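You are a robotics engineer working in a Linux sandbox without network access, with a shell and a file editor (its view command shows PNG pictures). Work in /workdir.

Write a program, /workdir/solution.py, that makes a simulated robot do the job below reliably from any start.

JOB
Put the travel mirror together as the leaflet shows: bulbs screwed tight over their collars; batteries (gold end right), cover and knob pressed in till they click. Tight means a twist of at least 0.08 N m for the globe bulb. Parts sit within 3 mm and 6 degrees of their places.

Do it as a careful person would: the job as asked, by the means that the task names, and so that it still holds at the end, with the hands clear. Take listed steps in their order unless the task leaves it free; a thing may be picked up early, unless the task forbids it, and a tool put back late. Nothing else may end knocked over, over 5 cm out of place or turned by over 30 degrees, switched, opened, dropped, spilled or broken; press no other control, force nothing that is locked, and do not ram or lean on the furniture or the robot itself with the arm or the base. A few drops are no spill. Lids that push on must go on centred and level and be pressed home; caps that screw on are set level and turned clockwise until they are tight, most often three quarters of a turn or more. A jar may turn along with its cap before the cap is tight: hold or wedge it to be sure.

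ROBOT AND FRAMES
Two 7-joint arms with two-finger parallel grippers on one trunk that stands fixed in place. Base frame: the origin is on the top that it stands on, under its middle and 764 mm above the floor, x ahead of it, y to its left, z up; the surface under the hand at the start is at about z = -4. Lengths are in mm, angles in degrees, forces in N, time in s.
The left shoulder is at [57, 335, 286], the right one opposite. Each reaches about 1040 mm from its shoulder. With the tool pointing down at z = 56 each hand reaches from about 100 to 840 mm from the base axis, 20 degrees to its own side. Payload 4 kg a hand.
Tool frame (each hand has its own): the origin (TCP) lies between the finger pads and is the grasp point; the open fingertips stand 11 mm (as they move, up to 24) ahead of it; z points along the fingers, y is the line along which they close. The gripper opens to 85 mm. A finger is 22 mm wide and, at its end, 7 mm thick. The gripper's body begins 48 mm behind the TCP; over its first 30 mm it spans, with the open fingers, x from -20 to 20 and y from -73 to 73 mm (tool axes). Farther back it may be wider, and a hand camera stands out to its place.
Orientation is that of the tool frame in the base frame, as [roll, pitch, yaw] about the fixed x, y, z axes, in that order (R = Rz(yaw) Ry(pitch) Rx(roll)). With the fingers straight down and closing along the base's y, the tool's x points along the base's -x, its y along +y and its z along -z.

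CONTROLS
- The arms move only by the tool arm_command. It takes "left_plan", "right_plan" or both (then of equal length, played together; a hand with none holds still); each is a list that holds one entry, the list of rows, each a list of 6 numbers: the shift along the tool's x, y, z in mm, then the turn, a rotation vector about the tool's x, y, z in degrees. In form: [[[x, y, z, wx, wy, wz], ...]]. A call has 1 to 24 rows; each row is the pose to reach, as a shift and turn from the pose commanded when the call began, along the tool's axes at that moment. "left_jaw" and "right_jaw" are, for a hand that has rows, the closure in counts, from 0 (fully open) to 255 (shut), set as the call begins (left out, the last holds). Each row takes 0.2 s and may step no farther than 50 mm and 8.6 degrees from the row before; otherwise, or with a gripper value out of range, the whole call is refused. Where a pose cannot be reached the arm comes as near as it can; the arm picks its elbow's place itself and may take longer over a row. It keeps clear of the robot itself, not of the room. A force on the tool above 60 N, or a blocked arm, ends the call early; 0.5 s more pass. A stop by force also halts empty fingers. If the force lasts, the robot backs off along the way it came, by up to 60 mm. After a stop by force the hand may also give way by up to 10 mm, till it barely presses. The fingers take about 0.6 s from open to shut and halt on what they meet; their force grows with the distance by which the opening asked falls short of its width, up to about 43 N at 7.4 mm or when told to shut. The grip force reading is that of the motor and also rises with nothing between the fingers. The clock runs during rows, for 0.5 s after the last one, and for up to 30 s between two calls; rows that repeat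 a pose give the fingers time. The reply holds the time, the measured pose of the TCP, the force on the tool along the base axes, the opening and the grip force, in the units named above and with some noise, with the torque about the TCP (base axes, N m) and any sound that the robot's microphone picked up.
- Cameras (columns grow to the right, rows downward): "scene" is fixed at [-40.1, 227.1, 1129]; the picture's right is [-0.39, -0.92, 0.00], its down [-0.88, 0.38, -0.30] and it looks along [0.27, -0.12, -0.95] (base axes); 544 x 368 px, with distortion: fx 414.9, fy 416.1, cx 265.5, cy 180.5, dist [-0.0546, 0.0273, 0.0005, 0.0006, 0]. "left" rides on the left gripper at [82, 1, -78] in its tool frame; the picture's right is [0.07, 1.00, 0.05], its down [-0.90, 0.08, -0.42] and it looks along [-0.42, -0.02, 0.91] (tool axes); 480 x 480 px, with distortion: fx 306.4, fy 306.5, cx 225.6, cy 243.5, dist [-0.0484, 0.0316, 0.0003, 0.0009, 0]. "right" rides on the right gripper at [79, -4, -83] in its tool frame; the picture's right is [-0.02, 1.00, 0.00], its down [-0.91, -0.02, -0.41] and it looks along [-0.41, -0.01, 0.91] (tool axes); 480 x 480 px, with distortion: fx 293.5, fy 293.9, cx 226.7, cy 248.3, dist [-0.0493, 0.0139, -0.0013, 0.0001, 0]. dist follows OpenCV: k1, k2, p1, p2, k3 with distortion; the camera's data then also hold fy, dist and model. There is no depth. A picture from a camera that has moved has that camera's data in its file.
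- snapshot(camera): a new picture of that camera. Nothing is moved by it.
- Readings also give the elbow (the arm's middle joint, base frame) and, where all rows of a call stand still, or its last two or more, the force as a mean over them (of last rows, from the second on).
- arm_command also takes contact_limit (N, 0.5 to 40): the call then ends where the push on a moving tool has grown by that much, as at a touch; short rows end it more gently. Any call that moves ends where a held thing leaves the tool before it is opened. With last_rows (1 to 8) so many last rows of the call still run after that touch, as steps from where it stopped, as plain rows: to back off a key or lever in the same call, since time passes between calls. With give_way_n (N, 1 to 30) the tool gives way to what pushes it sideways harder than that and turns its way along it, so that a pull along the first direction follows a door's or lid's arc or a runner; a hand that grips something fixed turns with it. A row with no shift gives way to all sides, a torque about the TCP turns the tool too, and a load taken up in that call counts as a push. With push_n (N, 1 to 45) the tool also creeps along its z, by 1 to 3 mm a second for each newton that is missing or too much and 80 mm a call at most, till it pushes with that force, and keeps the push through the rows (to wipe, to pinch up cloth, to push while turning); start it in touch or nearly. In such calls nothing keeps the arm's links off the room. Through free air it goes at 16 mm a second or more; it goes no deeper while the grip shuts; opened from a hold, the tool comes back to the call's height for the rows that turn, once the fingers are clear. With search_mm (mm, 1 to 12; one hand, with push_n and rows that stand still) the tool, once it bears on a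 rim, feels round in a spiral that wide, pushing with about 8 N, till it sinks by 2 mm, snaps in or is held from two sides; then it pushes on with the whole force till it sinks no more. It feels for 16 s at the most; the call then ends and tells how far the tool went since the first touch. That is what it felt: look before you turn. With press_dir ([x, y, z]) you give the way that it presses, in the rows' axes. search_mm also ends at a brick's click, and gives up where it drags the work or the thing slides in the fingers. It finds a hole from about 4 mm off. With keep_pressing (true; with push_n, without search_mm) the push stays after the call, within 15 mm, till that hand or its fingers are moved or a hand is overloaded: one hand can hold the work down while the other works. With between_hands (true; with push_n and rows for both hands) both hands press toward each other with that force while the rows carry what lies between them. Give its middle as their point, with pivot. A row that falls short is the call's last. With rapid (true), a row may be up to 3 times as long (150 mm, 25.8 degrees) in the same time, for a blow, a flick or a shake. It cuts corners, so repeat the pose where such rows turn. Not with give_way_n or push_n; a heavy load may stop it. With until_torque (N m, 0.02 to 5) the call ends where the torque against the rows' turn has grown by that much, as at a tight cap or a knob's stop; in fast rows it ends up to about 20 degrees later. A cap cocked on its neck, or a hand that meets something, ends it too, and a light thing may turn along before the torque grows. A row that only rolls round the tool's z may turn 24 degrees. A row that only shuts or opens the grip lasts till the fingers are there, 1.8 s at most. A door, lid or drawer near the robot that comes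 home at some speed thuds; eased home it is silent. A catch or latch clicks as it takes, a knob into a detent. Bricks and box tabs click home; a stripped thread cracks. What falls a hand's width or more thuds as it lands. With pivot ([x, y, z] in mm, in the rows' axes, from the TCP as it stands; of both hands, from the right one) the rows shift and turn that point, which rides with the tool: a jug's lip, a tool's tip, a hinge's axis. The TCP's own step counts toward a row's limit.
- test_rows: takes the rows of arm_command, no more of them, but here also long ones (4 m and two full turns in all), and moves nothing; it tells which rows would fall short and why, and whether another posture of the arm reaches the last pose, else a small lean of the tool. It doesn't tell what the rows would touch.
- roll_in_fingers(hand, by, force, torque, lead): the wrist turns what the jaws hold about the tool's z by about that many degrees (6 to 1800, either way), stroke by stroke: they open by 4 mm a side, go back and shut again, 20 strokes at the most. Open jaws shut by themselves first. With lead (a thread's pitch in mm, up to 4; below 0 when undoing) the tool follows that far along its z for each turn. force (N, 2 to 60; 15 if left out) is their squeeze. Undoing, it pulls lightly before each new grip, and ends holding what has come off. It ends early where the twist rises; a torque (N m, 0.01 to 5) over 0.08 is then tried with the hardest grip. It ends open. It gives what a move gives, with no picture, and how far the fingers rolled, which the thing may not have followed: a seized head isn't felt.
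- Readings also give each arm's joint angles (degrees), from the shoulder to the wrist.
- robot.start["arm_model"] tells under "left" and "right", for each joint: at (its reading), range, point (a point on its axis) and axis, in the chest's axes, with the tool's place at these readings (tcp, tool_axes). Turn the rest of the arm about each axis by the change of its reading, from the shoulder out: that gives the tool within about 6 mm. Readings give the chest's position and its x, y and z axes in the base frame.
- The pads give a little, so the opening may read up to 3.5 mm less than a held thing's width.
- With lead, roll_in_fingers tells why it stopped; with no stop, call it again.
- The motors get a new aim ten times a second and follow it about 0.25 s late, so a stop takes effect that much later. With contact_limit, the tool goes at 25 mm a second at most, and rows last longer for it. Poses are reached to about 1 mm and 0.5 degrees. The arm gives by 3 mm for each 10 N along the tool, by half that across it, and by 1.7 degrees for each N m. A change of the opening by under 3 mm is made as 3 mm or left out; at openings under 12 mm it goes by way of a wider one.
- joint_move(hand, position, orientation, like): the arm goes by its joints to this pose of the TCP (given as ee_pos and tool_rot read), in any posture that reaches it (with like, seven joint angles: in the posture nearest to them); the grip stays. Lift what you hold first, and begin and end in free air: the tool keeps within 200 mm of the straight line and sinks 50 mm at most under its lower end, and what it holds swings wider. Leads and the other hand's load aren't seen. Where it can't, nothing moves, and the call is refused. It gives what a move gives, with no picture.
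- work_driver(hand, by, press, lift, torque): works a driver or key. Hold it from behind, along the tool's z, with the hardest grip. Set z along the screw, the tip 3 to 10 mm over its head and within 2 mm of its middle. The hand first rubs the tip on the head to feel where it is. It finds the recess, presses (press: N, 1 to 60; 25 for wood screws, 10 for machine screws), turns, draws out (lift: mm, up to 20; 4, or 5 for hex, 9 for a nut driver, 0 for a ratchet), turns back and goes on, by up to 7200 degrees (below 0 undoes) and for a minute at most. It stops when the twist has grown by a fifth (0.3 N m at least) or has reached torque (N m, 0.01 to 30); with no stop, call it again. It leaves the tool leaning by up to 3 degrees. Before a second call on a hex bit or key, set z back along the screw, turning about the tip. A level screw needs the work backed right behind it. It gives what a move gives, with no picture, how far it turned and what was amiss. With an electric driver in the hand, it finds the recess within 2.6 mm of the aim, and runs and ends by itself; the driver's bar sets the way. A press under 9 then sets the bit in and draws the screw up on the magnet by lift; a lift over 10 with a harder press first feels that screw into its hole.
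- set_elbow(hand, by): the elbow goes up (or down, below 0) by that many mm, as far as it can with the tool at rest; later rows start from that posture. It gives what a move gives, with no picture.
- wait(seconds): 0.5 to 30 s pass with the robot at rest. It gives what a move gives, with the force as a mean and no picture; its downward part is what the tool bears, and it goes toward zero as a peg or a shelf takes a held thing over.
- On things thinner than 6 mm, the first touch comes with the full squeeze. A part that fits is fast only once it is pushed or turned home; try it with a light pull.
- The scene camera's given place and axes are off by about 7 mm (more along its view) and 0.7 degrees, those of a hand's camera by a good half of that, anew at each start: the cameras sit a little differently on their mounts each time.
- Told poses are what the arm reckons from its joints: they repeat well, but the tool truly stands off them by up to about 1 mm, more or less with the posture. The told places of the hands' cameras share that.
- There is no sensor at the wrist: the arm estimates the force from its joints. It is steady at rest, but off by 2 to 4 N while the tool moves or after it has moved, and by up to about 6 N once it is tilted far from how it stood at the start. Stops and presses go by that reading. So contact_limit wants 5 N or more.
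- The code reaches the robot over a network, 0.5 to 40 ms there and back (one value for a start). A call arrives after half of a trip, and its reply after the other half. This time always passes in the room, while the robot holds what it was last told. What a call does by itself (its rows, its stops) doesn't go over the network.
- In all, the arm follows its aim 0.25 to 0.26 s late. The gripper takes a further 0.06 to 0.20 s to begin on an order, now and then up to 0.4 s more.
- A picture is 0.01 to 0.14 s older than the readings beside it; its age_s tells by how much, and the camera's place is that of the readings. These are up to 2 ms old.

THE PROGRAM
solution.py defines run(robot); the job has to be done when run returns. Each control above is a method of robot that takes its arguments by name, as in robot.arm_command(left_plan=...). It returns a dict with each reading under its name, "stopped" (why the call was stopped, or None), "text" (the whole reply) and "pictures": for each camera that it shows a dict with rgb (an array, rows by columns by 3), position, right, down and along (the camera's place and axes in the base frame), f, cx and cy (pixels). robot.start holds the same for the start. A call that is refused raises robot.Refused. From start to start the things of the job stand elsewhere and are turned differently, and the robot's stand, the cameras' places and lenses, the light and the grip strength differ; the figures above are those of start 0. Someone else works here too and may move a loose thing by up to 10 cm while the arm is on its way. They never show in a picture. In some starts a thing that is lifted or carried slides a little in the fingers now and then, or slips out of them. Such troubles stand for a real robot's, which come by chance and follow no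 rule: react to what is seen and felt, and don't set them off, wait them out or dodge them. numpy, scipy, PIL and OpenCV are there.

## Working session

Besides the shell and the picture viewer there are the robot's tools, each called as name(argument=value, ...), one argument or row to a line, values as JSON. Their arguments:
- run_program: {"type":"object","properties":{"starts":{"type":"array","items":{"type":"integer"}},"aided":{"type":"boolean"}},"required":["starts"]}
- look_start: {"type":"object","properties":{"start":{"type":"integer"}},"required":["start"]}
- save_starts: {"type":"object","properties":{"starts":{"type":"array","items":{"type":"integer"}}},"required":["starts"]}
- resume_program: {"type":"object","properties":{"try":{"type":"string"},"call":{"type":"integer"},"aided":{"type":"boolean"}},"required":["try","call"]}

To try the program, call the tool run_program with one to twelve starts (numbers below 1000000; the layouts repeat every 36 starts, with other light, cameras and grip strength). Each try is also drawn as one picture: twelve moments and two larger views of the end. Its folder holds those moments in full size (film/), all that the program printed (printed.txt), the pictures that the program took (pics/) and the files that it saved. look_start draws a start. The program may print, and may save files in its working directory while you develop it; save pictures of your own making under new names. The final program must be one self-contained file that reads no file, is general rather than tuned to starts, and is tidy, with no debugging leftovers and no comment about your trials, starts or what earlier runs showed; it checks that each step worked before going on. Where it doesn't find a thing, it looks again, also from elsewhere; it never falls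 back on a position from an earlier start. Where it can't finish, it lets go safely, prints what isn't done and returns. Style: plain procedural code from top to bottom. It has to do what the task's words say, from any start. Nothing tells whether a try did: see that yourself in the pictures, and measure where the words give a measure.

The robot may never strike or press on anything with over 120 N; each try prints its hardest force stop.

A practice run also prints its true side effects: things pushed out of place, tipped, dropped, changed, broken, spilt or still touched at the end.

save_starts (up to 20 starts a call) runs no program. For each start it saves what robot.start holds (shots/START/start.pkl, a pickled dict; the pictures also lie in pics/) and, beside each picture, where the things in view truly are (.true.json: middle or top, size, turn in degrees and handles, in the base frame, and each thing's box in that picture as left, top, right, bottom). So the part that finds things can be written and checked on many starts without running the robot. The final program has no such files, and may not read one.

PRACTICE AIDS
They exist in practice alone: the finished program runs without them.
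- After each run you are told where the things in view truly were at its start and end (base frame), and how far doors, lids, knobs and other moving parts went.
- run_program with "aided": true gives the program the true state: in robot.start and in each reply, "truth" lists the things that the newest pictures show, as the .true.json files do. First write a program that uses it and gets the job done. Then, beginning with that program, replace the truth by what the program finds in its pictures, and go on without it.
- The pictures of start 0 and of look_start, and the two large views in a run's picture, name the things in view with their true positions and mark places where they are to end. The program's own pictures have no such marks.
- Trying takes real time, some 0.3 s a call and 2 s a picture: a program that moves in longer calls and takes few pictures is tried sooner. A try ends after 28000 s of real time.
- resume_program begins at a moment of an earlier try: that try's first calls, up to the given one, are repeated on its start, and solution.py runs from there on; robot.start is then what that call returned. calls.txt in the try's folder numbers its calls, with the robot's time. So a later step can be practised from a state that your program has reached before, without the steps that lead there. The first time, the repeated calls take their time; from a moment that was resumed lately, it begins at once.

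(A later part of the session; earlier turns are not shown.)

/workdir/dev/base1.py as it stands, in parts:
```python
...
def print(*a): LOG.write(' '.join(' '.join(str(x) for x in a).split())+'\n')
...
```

```bash
cd /workdir && cat dev/g0.py && cat dev/base1.py && cat dev/pk.py dev/mont.py
```

```text
import numpy as np, cv2, pickle,sys
from scipy.spatial.transform import Rotation as Rot
sys.path.insert(0,'/workdir/dev')
from pk import pic
from mont import mont
np.set_printoptions(precision=2,suppress=True,linewidth=200)
def campose(p,e=None):
    R=np.c_[p['right'],p['down'],p['along']]; C=np.array(p['position'],float)
    if e is not None: C=C+R@e[:3]; R=R@Rot.from_rotvec(e[3:6],degrees=True).as_matrix()
    return C,R
def proj(p,X,e=None):
    C,R=campose(p,e); q=(np.asarray(X,float)-C)@R; x=q[...,0]/q[...,2]; y=q[...,1]/q[...,2]
    k1,k2,p1,p2,k3=p['dist']; r2=x*x+y*y; g=1+r2*(k1+r2*(k2+r2*k3))
    return np.stack([p['f']*(x*g+2*p1*x*y+p2*(r2+2*x*x))+p['cx'],p['fy']*(y*g+p1*(r2+2*y*y)+2*p2*x*y)+p['cy']],-1)
def Rz(a): return Rot.from_euler('z',a,degrees=True).as_matrix()
def ortho(p,O,U,V,ur,vr,res,e=None,grid=10):
    u=np.arange(ur[0],ur[1],res);v=np.arange(vr[1],vr[0],-res)
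    X=O+u[None,:,None]*U+v[:,None,None]*V; uv=proj(p,X,e).astype(np.float32)
    im=cv2.remap(np.ascontiguousarray(p['rgb'][...,::-1]),uv[...,0],uv[...,1],cv2.INTER_CUBIC)
    if grid:
        for a in range(int(np.ceil(ur[0]/grid))*grid,int(ur[1]),grid):
            for b in range(int(np.ceil(vr[0]/grid))*grid,int(vr[1]),grid):
                cv2.circle(im,(int(round((a-ur[0])/res)),int(round((vr[1]-b)/res))),1,(0,255,0),-1)
                if a%(2*grid)==0 and b==int(np.ceil(vr[0]/grid))*grid: cv2.putText(im,str(a),(int((a-ur[0])/res)-8,im.shape[0]-3),0,.4,(255,0,0))
                if b%(2*grid)==0 and a==int(np.ceil(ur[0]/grid))*grid: cv2.putText(im,str(b),(2,int((vr[1]-b)/res)+4),0,.4,(255,0,0))
    return im
from scipy import ndimage as ndi
def box(x0,x1,y0,y1,z0,z1): return np.array([[x,y,z] for x in(x0,x1) for y in(y0,y1) for z in(z0,z1)],float)
def lathe(prof,n=48,c=(0,0)):
    a=np.arange(n)*2*np.pi/n
    return np.concatenate([np.c_[c[0]+r*np.cos(a),c[1]+r*np.sin(a),np.full(n,z)] for r,z in prof])
def outline(p,parts,e,step=2,union=True):
    hulls=[];off=0
    for P in parts:
        uv=proj(p,P,e); C,R=campose(p,e); q=(P-C)@R
        if (q[:,2]>20).all() and (np.hypot(q[:,0],q[:,1])/q[:,2]).max()<1.6:
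            i=cv2.convexHull(uv.astype(np.float32),returnPoints=False).ravel(); hulls.append((i+off,uv[i]))
        off+=len(P)
    out=[]
    for k,(i,h) in enumerate(hulls):
        d=np.roll(h,-1,0)-h;L=np.linalg.norm(d,axis=1);cs=np.r_[0,np.cumsum(L)]
        s=np.arange(step/2,cs[-1],step);j=np.searchsorted(cs,s)-1;t=(s-cs[j])/L[j]
        n=np.c_[d[j,1],-d[j,0]]/L[j,None];q=h[j]+t[:,None]*d[j]
        ok=(q>8).all(1)&(q<471).all(1)
        ok&=~((q[:,1]>285)&(abs(q[:,0]-215)>85))
        if union:
            for m,(_,g) in enumerate(hulls):
                if m!=k:
                    dd=np.roll(g,-1,0)-g;nn=np.c_[dd[:,1],-dd[:,0]];nn/=np.linalg.norm(nn,axis=1)[:,None]+1e-9
                    ok&=((q+1.5*n)@nn.T-(g*nn).sum(1)).max(1)>1
        out.append(np.c_[i[j],np.roll(i,-1)[j],t,n][ok])
    return np.concatenate(out) if out else np.zeros((0,5))
def edges(p,q,n,r,pol):
    s=np.arange(-r-1,r+1.01,.5);P=(q[:,None]+s[None,:,None]*n[:,None]).astype(np.float32)
    im=cv2.GaussianBlur(p['rgb'].astype(np.float32),(0,0),.6)
    v=cv2.remap(im,P[...,0],P[...,1],cv2.INTER_CUBIC,borderMode=cv2.BORDER_REPLICATE)
    d=v[:,2:]-v[:,:-2];g=pol*d.mean(2) if pol else np.sqrt((d*d).mean(2));s=s[1:-1]
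    j=1+np.argmax(g[:,1:-1]*((g[:,1:-1]>=g[:,2:])&(g[:,1:-1]>=g[:,:-2])),1);k=np.arange(len(q))
    a,b,c=g[k,j-1],g[k,j],g[k,j+1]
    return s[j]+.25*(a-c)/np.minimum(a-2*b+c,-1e-6),b*(b>=a)*(b>=c)
def fit(ps,model,x0,sig,pol,ranges=(6,4,3,2,2),union=True,thr=8):
    # model(x,k)->parts,e,bias
    x=np.array(x0,float);sig=np.array(sig,float)
    for r in ranges:
        ob=[]
        for k,p in enumerate(ps):
            parts,e,b=model(x,k);o=outline(p,parts,e,union=union)
            if not len(o): continue
            V=np.concatenate(parts);a,bb,t,n=o[:,0].astype(int),o[:,1].astype(int),o[:,2:3],o[:,3:]
            q=proj(p,V[a]*(1-t)+V[bb]*t,e);s,g=edges(p,q,n,r,pol);ok=g>thr
            ob.append((k,a[ok],bb[ok],t[ok],n[ok],(q+s[:,None]*n)[ok]))
        def res(x):
            o=[]
            for k,a,bb,t,n,q in ob:
                parts,e,b=model(x,k);V=np.concatenate(parts);o.append(((proj(ps[k],V[a]*(1-t)+V[bb]*t,e)-q)*n).sum(1)+b)
            return np.concatenate(o)
        f=res(x);J=np.stack([(res(x+d*1e-3)-f)/1e-3 for d in np.diag(sig)],1);dx=np.zeros(len(x))
        for it in range(8):
            w=1/(1+((f+J@dx)/(r/6))**2);H=J.T@(J*w[:,None])+np.eye(len(x));dx=-np.linalg.solve(H,J.T@(w*f)+(x-x0)/sig)
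        x=x+dx*sig
    return x,np.sqrt(np.diag(np.linalg.inv(H)))*sig,np.median(abs(f+J@dx)),ob
def draw(p,parts,e,c,half,sc,union=True):
    im=cv2.warpAffine(np.ascontiguousarray(p['rgb'][...,::-1]),np.array([[sc,0,sc*(half-c[0])],[0,sc,sc*(half-c[1])]],float),(int(2*half*sc),)*2,flags=cv2.INTER_CUBIC)
    o=outline(p,parts,e,union=union);V=np.concatenate(parts)
    for q in proj(p,V[o[:,0].astype(int)]*(1-o[:,2:3])+V[o[:,1].astype(int)]*o[:,2:3],e): cv2.circle(im,tuple(np.round((q-c+half)*sc).astype(int).tolist()),1,(0,255,0),-1)
    return im
import numpy as np, pickle, time, cv2
from scipy.spatial.transform import Rotation as Rot
np.set_printoptions(precision=2,suppress=True,linewidth=200)
S={}
LOG=open('log.txt','w',buffering=1)
def print(*a): LOG.write(' '.join(' '.join(str(x) for x in a).split())+'\n')
def unload(h):
    f=np.array(S['r'][h+'_force']);z=S[h][1][:,2]
    move(h,S[h][0]+z*(f@z)/2.35,tag='unload'); S[h]=pose(h)
def call(h,name,**kw):
    S['r']=getattr(S['robot'],name)(hand=h,**kw); rep(h,name+str(kw)); S[h]=pose(h); return S['r']
def Rz(a): return Rot.from_euler('z',a,degrees=True).as_matrix()
def init(robot):
    S['robot']=robot; S['r']=robot.start
    for h in('left','right'): S[h]=pose(h)
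def pose(h):
    r=S['r']; return np.array(r[h+'_ee_pos'],float), Rot.from_euler('xyz',r[h+'_tool_rot'],degrees=True).as_matrix()
def down(yaw,tilt=0):
    return Rz(yaw)@np.diag([1,-1,-1.])@Rot.from_euler('y',tilt,degrees=True).as_matrix()
def cnt(mm): return int(round(np.clip(255*(1-mm/85),0,255)))
def move(h,p=None,R=None,op=None,step=40,hold=0,tag=None,ang=8,**kw):
    while True:
        p0,R0=S[h]
        if R is None: R=R0
        if p is None: p=p0
        d=R0.T@(np.array(p,float)-p0); w=Rot.from_matrix(R0.T@R).as_rotvec(degrees=True)
        n=int(max(1,np.ceil(np.linalg.norm(d)/step),np.ceil(np.linalg.norm(w)/ang)))
        m=min(n,24-hold)
        rows=[[float(x) for x in np.r_[d,w]*(k+1)/n] for k in range(m)]
        rows+=[rows[-1]]*hold
        a={h+'_plan':[rows]}
        if op is not None: a[h+'_jaw']=cnt(op)
        S['r']=r=S['robot'].arm_command(**a,**kw)
        S[h]=(p0+R0@d*m/n,R0@Rot.from_rotvec(w*m/n,degrees=True).as_matrix())
        if tag or r['stopped'] or 'out of reach' in r['text']: rep(h,tag)
        if r['stopped'] or 'push_n' in kw or 'give_way_n' in kw or (np.linalg.norm(r[h+'_force'])<5 and np.linalg.norm(S[h][0]-pose(h)[0])>2): S[h]=pose(h)
        if r['stopped'] and 'left the tool' in r['stopped']: continue
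        if m==n or r['stopped']: return r
def rel(h,d,**kw): return move(h,S[h][0]+d,**kw)
def rep(h,tag=''):
    r=S['r'];p,R=pose(h)
    extra=[l for l in r['text'].split('\n') if not l.startswith(('t:','left_','right_','chest','stopped')) and 'joints allow' not in l]
    print(tag,'t',r['t'],p,'err',p-S[h][0],Rot.from_matrix(R@S[h][1].T).as_rotvec(degrees=True).round(1),'F',r[h+'_force'],'Tz',r[h+'_torque'][2],'op',r[h+'_opening'],r[h+'_grip_force'],'j7',r[h+'_joint angles'][6],(r['stopped'] or '')[:200],extra or '')
def snap(c,name):
    r=S['robot'].snapshot(camera=c); r['pose']=pose(c) if c!='scene' else None
    pickle.dump(r,open(name+'.pkl','wb'))
    return r
def look(h,target,dist,yaw,name,tilt=24,**kw):
    R=down(yaw,tilt)
    move(h,np.array(target,float)-R@(np.array([80,0,-80.])+np.array([-.41,0,.91])*dist),R,hold=2,**kw)
    return snap(h,name)
def truth(name,near):
    T=[t for t in S['r'].get('truth',[]) if name in t['name']]
    if T:
        t=min(T,key=lambda t:np.linalg.norm(np.array(t['centre'])-near)); print('   true',t['centre'],t['yaw'],t['tilt'])
MIR={'left':(np.array([326.81,94.71,25.44]),-91.54),'right':(np.array([327.94,93.95,25.48]),-91.68)}
def M(h,x,y,z=0): return MIR[h][0]+.94*Rz(MIR[h][1])@[x,y,z]
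Z=np.array([0,0,1.])
import pickle,sys,cv2,numpy as np
sys.path.insert(0,'/workdir/dev')
from mont import mont
def pic(f):
    r=pickle.load(open(f,'rb'))
    return list(r['pictures'].values())[0] if 'pictures' in r else r
if __name__=='__main__':
    out,cols,sc,d=sys.argv[1:5]
    ims=[]
    for n in sys.argv[5:]:
        im=np.ascontiguousarray(pic(f'{d}/{n}.pkl')['rgb'][::-1,::-1,::-1]); cv2.putText(im,n,(3,12),0,0.45,(0,255,255),1); ims.append(im)
    mont(ims,out,int(cols),float(sc))
import cv2,sys,numpy as np
def mont(files,out,cols,scale=1.0,crop=None):
    ims=[]
    for f in files:
        im=cv2.imread(f) if isinstance(f,str) else f
        if crop: im=im[crop[1]:crop[3],crop[0]:crop[2]]
        im=cv2.resize(im,None,fx=scale,fy=scale,interpolation=cv2.INTER_CUBIC if scale>1 else cv2.INTER_AREA)
        if isinstance(f,str): cv2.putText(im,f[-34:],(3,12),0,0.42,(0,255,255),1)
        ims.append(im)
    h=max(i.shape[0] for i in ims);w=max(i.shape[1] for i in ims)
    rows=(len(ims)+cols-1)//cols
    o=np.zeros((rows*h,cols*w,3),np.uint8)
    for k,i in enumerate(ims): o[k//cols*h:k//cols*h+i.shape[0],k%cols*w:k%cols*w+i.shape[1]]=i
    cv2.imwrite(out,o)
if __name__=='__main__':
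    mont(sys.argv[4:],sys.argv[1],int(sys.argv[2]),float(sys.argv[3]))
```

View /workdir/start0/pics/000_scene.png

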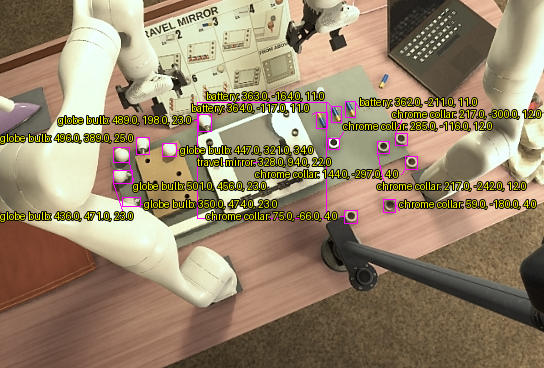

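```bash
cd /workdir && cat shots/0/pics/*scene.true.json | python3 -c "
import json,sys
d=json.load(sys.stdin)
print(type(d), d.keys() if isinstance(d,dict) else len(d))
for t in (d if isinstance(d,list) else d.get('things',[])): print(t)
" | cut -c1-260; python3 -c "
import pickle
s=pickle.load(open('shots/0/start.pkl','rb'))
print(s.keys()); print(s['arm_model'])
print(s['text'][:1500])
"
```

```text
<class 'dict'> dict_keys(['time_s', 'things'])
{'name': 'travel mirror', 'centre': [328.0, 94.0, 22.0], 'size': [301.0, 254.0, 36.0], 'yaw': -92.0, 'tilt': 0, 'foot_top_z': [5.0, 40.0], 'box': [197, 102, 326, 218]}
{'name': 'chrome collar', 'centre': [285.0, -116.0, 12.0], 'size': [32.0, 32.0, 15.0], 'yaw': -92.0, 'tilt': 0, 'foot_top_z': [5.0, 19.0], 'box': [328, 138, 339, 149]}
{'name': 'chrome collar', 'centre': [144.0, -297.0, 4.0], 'size': [32.0, 32.0, 15.0], 'yaw': -9.0, 'tilt': 0, 'foot_top_z': [-4.0, 11.0], 'box': [405, 156, 417, 169]}
{'name': 'chrome collar', 'centre': [59.0, -180.0, 4.0], 'size': [32.0, 32.0, 15.0], 'yaw': 16.0, 'tilt': 0, 'foot_top_z': [-4.0, 11.0], 'box': [383, 199, 395, 212]}
{'name': 'chrome collar', 'centre': [75.0, -66.0, 4.0], 'size': [32.0, 32.0, 15.0], 'yaw': 162.0, 'tilt': 0, 'foot_top_z': [-4.0, 11.0], 'box': [344, 210, 357, 223]}
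{'name': 'chrome collar', 'centre': [217.0, -300.0, 12.0], 'size': [32.0, 32.0, 15.0], 'yaw': -76.0, 'tilt': 0, 'foot_top_z': [5.0, 19.0], 'box': [395, 133, 407, 145]}
{'name': 'chrome collar', 'centre': [217.0, -242.0, 12.0], 'size': [32.0, 32.0, 15.0], 'yaw': -92.0, 'tilt': 0, 'foot_top_z': [5.0, 19.0], 'box': [377, 141, 389, 153]}
{'name': 'globe bulb', 'centre': [447.0, 321.0, 34.0], 'size': [38.0, 38.0, 53.0], 'yaw': -92.0, 'tilt': 0, 'foot_top_z': [7.0, 60.0], 'box': [162, 143, 176, 156]}
{'name': 'globe bulb', 'centre': [489.0, 198.0, 23.0], 'size': [38.0, 38.0, 53.0], 'yaw': 179.0, 'tilt': 90, 'foot_top_z': [5.0, 42.0], 'box': [198, 114, 211, 131]}
{'name': 'globe bulb', 'centre': [350.0, 474.0, 23.0], 'size': [38.0, 38.0, 53.0], 'yaw': -94.0, 'tilt': 90, 'foot_top_z': [5.0, 42.0], 'box': [122, 197, 140, 206]}
{'name': 'globe bulb', 'centre': [496.0, 389.0, 25.0], 'size': [38.0, 38.0, 53.0], 'yaw': -15.0, 'tilt': 98, 'foot_top_z': [3.0, 47.0], 'box': [136, 137, 149, 154]}
{'name': 'globe bulb', 'centre': [501.0, 456.0, 23.0], 'size': [38.0, 38.0, 53.0], 'yaw': 23.0, 'tilt': 90, 'foot_top_z': [5.0, 42.0], 'box': [113, 147, 129, 162]}
{'name': 'globe bulb', 'centre': [436.0, 471.0, 23.0], 'size': [38.0, 38.0, 53.0], 'yaw': -110.0, 'tilt': 90, 'foot_top_z': [5.0, 42.0], 'box': [113, 170, 132, 183]}
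{'name': 'battery', 'centre': [364.0, -117.0, 11.0], 'size': [47.0, 13.0, 13.0], 'yaw': -2.0, 'tilt': 8, 'foot_top_z': [4.0, 19.0], 'box': [316, 112, 327, 128]}
{'name': 'battery', 'centre': [363.0, -164.0, 11.0], 'size': [47.0, 13.0, 13.0], 'yaw': 178.0, 'tilt': 8, 'foot_top_z': [4.0, 19.0], 'box': [331, 106, 341, 122]}
{'name': 'battery', 'centre': [362.0, -211.0, 11.0], 'size': [47.0, 13.0, 13.0], 'yaw': 178.0, 'tilt': 8, 'foot_top_z': [4.0, 19.0], 'box': [345, 101, 355, 117]}
dict_keys(['stopped', 'text', 't', 'left_ee_pos', 'left_tool_rot', 'left_force', 'left_torque', 'left_opening', 'left_grip_force', 'left_joint angles', 'left_elbow', 'right_ee_pos', 'right_tool_rot', 'right_force', 'right_torque', 'right_opening', 'right_grip_force', 'right_joint angles', 'right_elbow', 'chest position', 'chest axes', 'pictures', 'arm_model'])
{'left': {'at': [-31.5, 23.45, -54.12, 92.96, 19.67, 73.81, 154.06], 'range': [[-175.0, 175.0], [-126.0, 126.0], [-175.0, 175.0], [2.0, 145.0], [-175.0, 175.0], [-117.0, 117.0], [-175.0, 175.0]], 'point': [[60.0, 330.0, -128.3], [57.2, 334.6, 0.0], [125.3, 383.8, 193.0], [194.6, 421.9, 388.1], [372.4, 328.6, 331.7], [463.7, 284.0, 302.0], [463.5, 284.0, 134.6]], 'axis': [[0.0, 0.0, -1.0], [-0.5225, 0.8527, 0.0], [0.3394, 0.208, 0.9174], [0.3276, 0.8881, -0.3225], [0.8631, -0.4202, -0.2803], [0.4379, 0.899, 0.0007], [-0.0011, 0.0013, -1.0]], 'slides': [False, False, False, False, False, False, False], 'tcp': [463.3, 284.2, -7.5], 'tool_axes': [[-1.0, 0.0005, 0.0011], [0.0005, 1.0, 0.0013], [-0.0011, 0.0013, -1.0]]}, 'right': {'at': [7.17, 23.68, -34.3, 83.25, 13.46, 77.2, 137.73], 'range': [[-175.0, 175.0], [-126.0, 126.0], [-175.0, 175.0], [2.0, 145.0], [-175.0, 175.0], [-117.0, 117.0], [-175.0, 175.0]], 'point': [[60.0, -330.0, -128.3], [60.7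, -335.3, 0.0], [145.3, -331.1, 192.7], [225.2, -315.7, 386.8], [371.8, -174.4, 342.0], [448.2, -104.9, 318.6], [448.2, -104.9, 151.1]], 'axis': [[0.0, 0.0, 1.0], [-0.1248, 0.9922, 0.0], [-0.3984, -0.0501, -0.9158], [-0.6152, 0.7552, 0.2263], [-0.7224, -0.655, 0.2217], [-0.6718, 0.7407, -0.0007], [-0.0003, 0.0006, 1.0]], 'slides': [False, False, False, False, False, False, False], 'tcp': [448.2, -105.0, 9.1], 'tool_axes': [[-1.0, 0.0011, -0.0003], [0.0011, 1.0, -0.0006], [0.0003, -0.0006, -1.0]]}}
t: 0.0
left_ee_pos: [463.2, 284.3, 278.2]
left_tool_rot: [179.9, -0.1, -180.0]
left_force: [0.0, 0.0, 0.0]
left_torque: [0.0, 0.0, 0.0]
left_opening: 85.3
left_grip_force: 0.2
left_joint angles: [-31.5, 23.5, -54.1, 93.0, 19.7, 73.8, 154.1]
left_elbow: [195.2, 422.2, 674.0]
right_ee_pos: [448.2, -105.0, 294.8]
right_tool_rot: [-180.0, 0.0, 179.9]
right_force: [0.0, 0.0, 0.0]
right_torque: [0.0, 0.0, 0.0]
right_opening: 85.3
right_grip_force: 0.1
right_joint angles: [7.2, 23.7, -34.3, 83.2, 13.5, 77.2, 137.7]
right_elbow: [224.9, -316.0, 673.0]
chest position: [-0.0, -0.0, 285.9]
chest axes: [[1.0, 0.0, 0.0], [0.0, 1.0, 0.0], [0.0, 0.0, 1.0]]
```

```bash
cd /workdir && python3 dev/pk.py v/a.png 3 0.8 runs/005_start0 mir tray cover parts collar knob
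```

```text
(no output)
```

View /workdir/v/a.png

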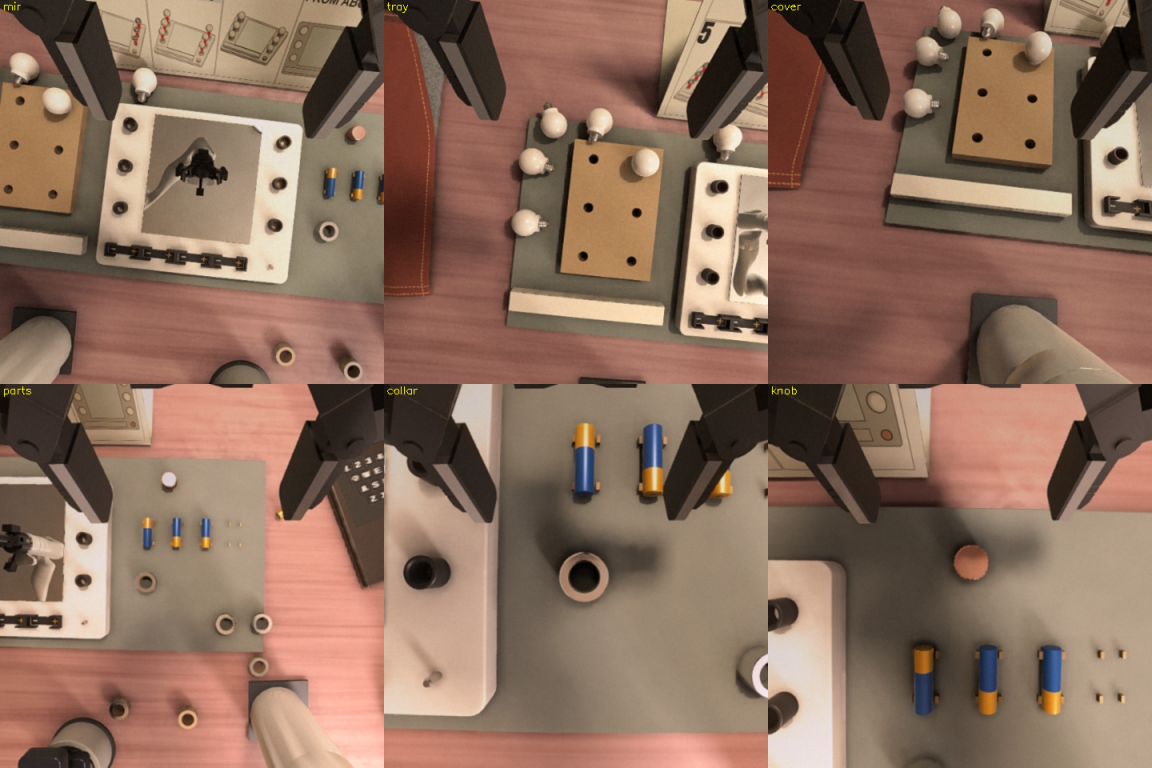

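```bash
cd /workdir && df -h . | tail -1 && ls runs/011_start0 runs/011_start0/pics | head -50 | tr '\n' ' ' && cat runs/011_start0/pics/$(ls runs/011_start0/pics | grep json | grep -v true | tail -2 | head -1) | tr -d ' \n' | cut -c1-700; echo; python3 - <<'E'
import json,glob,numpy as np,scipy,cv2,sys
print(scipy.__version__,cv2.__version__,np.__version__,sys.version)
B={'L':np.array([60,330]),'R':np.array([60,-330])}
for s in range(36):
    th=json.load(open(glob.glob(f'shots/{s}/pics/*scene.true.json')[0]))['things']
    m=[t for t in th if 'mirror' in t['name']][0]; sc=m['size'][0]/320;a=np.radians(m['yaw']);R=np.array([[np.cos(a),-np.sin(a)],[np.sin(a),np.cos(a)]])
    W=lambda x,y:np.array(m['centre'][:2])+sc*R@[x,y]
    def who(p):
        return ''.join(k for k in B if 245<np.linalg.norm(p-B[k])<708) or '(%d,%d)'%tuple(np.linalg.norm(p-B[k]) for k in B)
    print(s,m['foot_top_z'][0],'sock',*[who(W(x,y)) for x in(-126,126) for y in(-37,31,99)],'| tray',*[(who(W(-282.4+x,46+y))+'-')[:2].replace('(','').strip('0123456789-') or '-' for x in(-37.5,37.5) for y in(-75,0,75)],'| crad',*[who(W(-114.7+57.8*i,-106)) for i in range(4)],'| cov',who(W(-28,-106)),'knob',who(W(128,-106)))
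E
```

```text
/dev/vda        252G  1.7G   80G   3% /
runs/011_start0: calls.txt film film.png g0.pkl g1.pkl g2.pkl g3.pkl leaf3.pkl log.txt pics post0.pkl printed.txt sc.pkl solution.py  runs/011_start0/pics: 000_left.json 000_left.png 000_right.json 000_right.png 000_scene.json 000_scene.png 004_left.json 004_left.png 006_left.json 006_left.png 008_left.json 008_left.png 011_left.json 011_left.png 016_left.json 016_left.png 020_left.json 020_left.png 026_scene.json 026_scene.png {"position":[314.5,266.2,531.1],"right":[0.4522,0.8895,-0.0658],"down":[0.7073,-0.3126,0.634],"along":[0.5434,-0.3332,-0.7705],"f":306.4,"cx":225.6,"cy":243.5,"fy":306.5,"dist":[-0.0484,0.0316,0.0003,0.0009,0],"model":"radial","age_s":0.034}

1.16.1 4.12.0 2.3.5 3.13.15 (main, Aug  5 2026, 12:25:43) [GCC 15.3.0]
0 5.0 sock LR LR LR LR LR LR | tray L L L LR L L | crad R LR LR LR | cov LR knob LR
1 5.0 sock LR LR LR LR LR LR | tray R LR LR R LR LR | crad LR LR LR LR | cov LR knob L
2 8.0 sock LR LR LR LR LR LR | tray L L L L L L | crad LR LR LR LR | cov LR knob LR
3 6.0 sock LR LR LR LR LR LR | tray - L L LR LR L | crad LR LR LR LR | cov LR knob LR
4 2.0 sock LR LR LR LR LR LR | tray - L L R LR L | crad R LR LR LR | cov LR knob LR
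5 8.0 sock R LR LR LR LR LR | tray - L L - L L | crad R R LR LR | cov R knob LR
6 0.0 sock LR LR LR LR LR LR | tray - L L R LR LR | crad R LR LR LR | cov LR knob LR
7 3.0 sock LR LR LR LR LR LR | tray - L L R L L | crad R R LR LR | cov LR knob LR
8 7.0 sock LR LR LR LR LR LR | tray LR LR LR LR LR LR | crad LR LR LR LR | cov LR knob LR
9 6.0 sock LR LR LR R R R | tray LR LR LR LR LR LR | crad L L L (761,230) | cov L knob R
10 1.0 sock R LR LR LR LR LR | tray - L L - L L | crad R R R LR | cov R knob LR
11 7.0 sock R LR LR LR LR LR | tray - L L - L L | crad R R LR LR | cov LR knob LR
12 2.0 sock R LR LR LR LR LR | tray - L L R L L | crad R R LR LR | cov LR knob LR
13 5.0 sock R LR LR LR LR LR | tray - L L - L L | crad R R LR LR | cov R knob LR
14 0.0 sock LR LR LR LR LR LR | tray L L L LR L L | crad R LR LR LR | cov LR knob LR
15 0.0 sock LR LR LR LR LR LR | tray L L L L L L | crad R LR LR LR | cov LR knob LR
16 9.0 sock LR LR LR LR LR LR | tray L L L L L L | crad R R LR LR | cov LR knob LR
17 8.0 sock LR LR LR LR LR LR | tray LR LR LR LR LR LR | crad LR LR LR L | cov LR knob L
18 8.0 sock L L L LR LR LR | tray L L L L L L | crad R R R R | cov R knob LR
19 0.0 sock LR LR LR LR LR LR | tray L L L LR L L | crad R LR LR LR | cov LR knob LR
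20 0.0 sock LR LR LR LR LR LR | tray L L L LR LR L | crad LR LR LR LR | cov LR knob LR
21 3.0 sock LR LR LR LR LR LR | tray LR L L LR LR L | crad LR LR LR LR | cov LR knob LR
22 7.0 sock LR LR LR LR LR LR | tray L L L L L L | crad R LR LR LR | cov LR knob LR
23 2.0 sock LR LR LR LR LR LR | tray LR LR LR LR LR LR | crad LR LR LR L | cov LR knob L
24 3.0 sock LR LR LR LR LR LR | tray LR LR LR LR LR LR | crad LR LR LR LR | cov LR knob L
25 3.0 sock LR LR LR LR LR LR | tray R R R R R R | crad LR LR LR LR | cov LR knob LR
26 8.0 sock LR LR LR LR LR LR | tray L L L LR LR L | crad LR LR LR LR | cov LR knob LR
27 6.0 sock LR LR LR LR LR LR | tray - L L R L L | crad R LR LR LR | cov LR knob LR
28 7.0 sock LR LR L LR LR LR | tray L L L L L L | crad LR LR LR LR | cov LR knob LR
29 4.0 sock R LR LR LR LR LR | tray - L L - L L | crad R R LR LR | cov R knob LR
30 6.0 sock LR L L LR LR LR | tray L L L L L L | crad R R R LR | cov R knob LR
31 0.0 sock LR LR LR LR LR LR | tray LR LR LR LR LR LR | crad LR LR LR L | cov LR knob L
32 6.0 sock LR LR LR LR LR LR | tray R LR LR LR LR LR | crad LR LR LR LR | cov LR knob LR
33 8.0 sock LR LR LR LR LR LR | tray L L L L L L | crad R LR LR LR | cov LR knob LR
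34 0.0 sock R LR LR LR LR LR | tray - L L - L L | crad R R LR LR | cov LR knob LR
35 2.0 sock LR LR LR LR LR LR | tray R L L R LR L | crad LR LR LR LR | cov LR knob LR
```

```bash
cd /workdir && python3 - <<'E'
import json,glob,numpy as np
B={'L':np.array([60,330]),'R':np.array([60,-330])}
for s in (5,10,11,12,13,29,34,7,18,9,25):
    th=json.load(open(glob.glob(f'shots/{s}/pics/*scene.true.json')[0]))['things']
    m=[t for t in th if 'mirror' in t['name']][0]; sc=m['size'][0]/320;a=np.radians(m['yaw']);R=np.array([[np.cos(a),-np.sin(a)],[np.sin(a),np.cos(a)]])
    W=lambda x,y:np.array(m['centre'][:2])+sc*R@[x,y]
    d=lambda p:'(%d,%d)'%tuple(np.linalg.norm(p-B[k]) for k in B)
    print(s,m['centre'],m['yaw'],'sock0',d(W(-126,-37)),'tray',[d(W(-282.4+37.5,46+y)) for y in(-75,0,75)])
    if s==25:
        for t in th: print('  ',t['name'],t['centre'],((np.array(t['centre'][:2])-m['centre'][:2])@R/sc).round(),t['tilt'],d(np.array(t['centre'][:2])))
E
```

```text
5 [317.0, 130.0, 27.0] -82.0 sock0 (219,612) tray ['(198,721)', '(272,754)', '(345,792)']
10 [294.0, 143.0, 20.0] -90.0 sock0 (206,629) tray ['(212,744)', '(285,768)', '(358,798)']
11 [325.0, 131.0, 25.0] -84.0 sock0 (233,615) tray ['(215,719)', '(286,750)', '(356,786)']
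12 [306.0, 107.0, 20.0] -88.0 sock0 (230,594) tray ['(210,704)', '(282,731)', '(354,764)']
13 [308.0, 131.0, 24.0] -85.0 sock0 (217,613) tray ['(202,722)', '(274,751)', '(346,785)']
29 [305.0, 126.0, 22.0] -84.0 sock0 (217,603) tray ['(194,709)', '(265,739)', '(336,773)']
34 [323.0, 127.0, 19.0] -82.0 sock0 (226,611) tray ['(203,719)', '(277,752)', '(350,790)']
7 [323.0, 100.0, 22.0] -89.0 sock0 (250,594) tray ['(231,704)', '(303,732)', '(375,765)']
18 [331.0, 210.0, 26.0] -104.0 sock0 (265,715) tray ['(320,828)', '(381,840)', '(445,857)']
9 [374.0, -325.0, 25.0] -81.0 sock0 (596,285) tray ['(488,344)', '(519,407)', '(559,473)']
25 [439.0, -1.0, 22.0] 129.0 sock0 (630,547) tray ['(742,573)', '(734,507)', '(734,442)']
   travel mirror [439.0, -1.0, 22.0] [0. 0.] 0 (503,501)
   chrome collar [493.0, 268.0, 2.0] [ 180. -217.] 0 (437,738)
   chrome collar [289.0, 244.0, 11.0] [293. -39.] 0 (244,617)
   chrome collar [247.0, 296.0, 11.0] [362. -39.] 0 (190,653)
   chrome collar [177.0, 365.0, 2.0] [462. -27.] 0 (122,704)
   chrome collar [403.0, 378.0, 2.0] [ 326. -217.] 0 (346,786)
   chrome collar [377.0, 449.0, 2.0] [ 400. -242.] 0 (338,841)
   globe bulb [500.0, -259.0, 34.0] [-246.  118.] 0 (735,445)
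   globe bulb [488.0, -331.0, 22.0] [-296.  175.] 90 (787,428)
   globe bulb [663.0, -298.0, 19.0] [-383.   13.] 67 (870,603)
   globe bulb [714.0, -302.0, 23.0] [-419.  -25.] 90 (909,654)
   globe bulb [613.0, -166.0, 34.0] [-245.  -32.] 0 (742,576)
   globe bulb [544.0, -388.0, 23.0] [-377.  167.] 90 (865,487)
   battery [267.0, 140.0, 10.0] [224.  46.] 8 (280,513)
   battery [237.0, 178.0, 10.0] [274.  46.] 8 (233,537)
   battery [206.0, 215.0, 10.0] [324.  46.] 8 (185,564)
```

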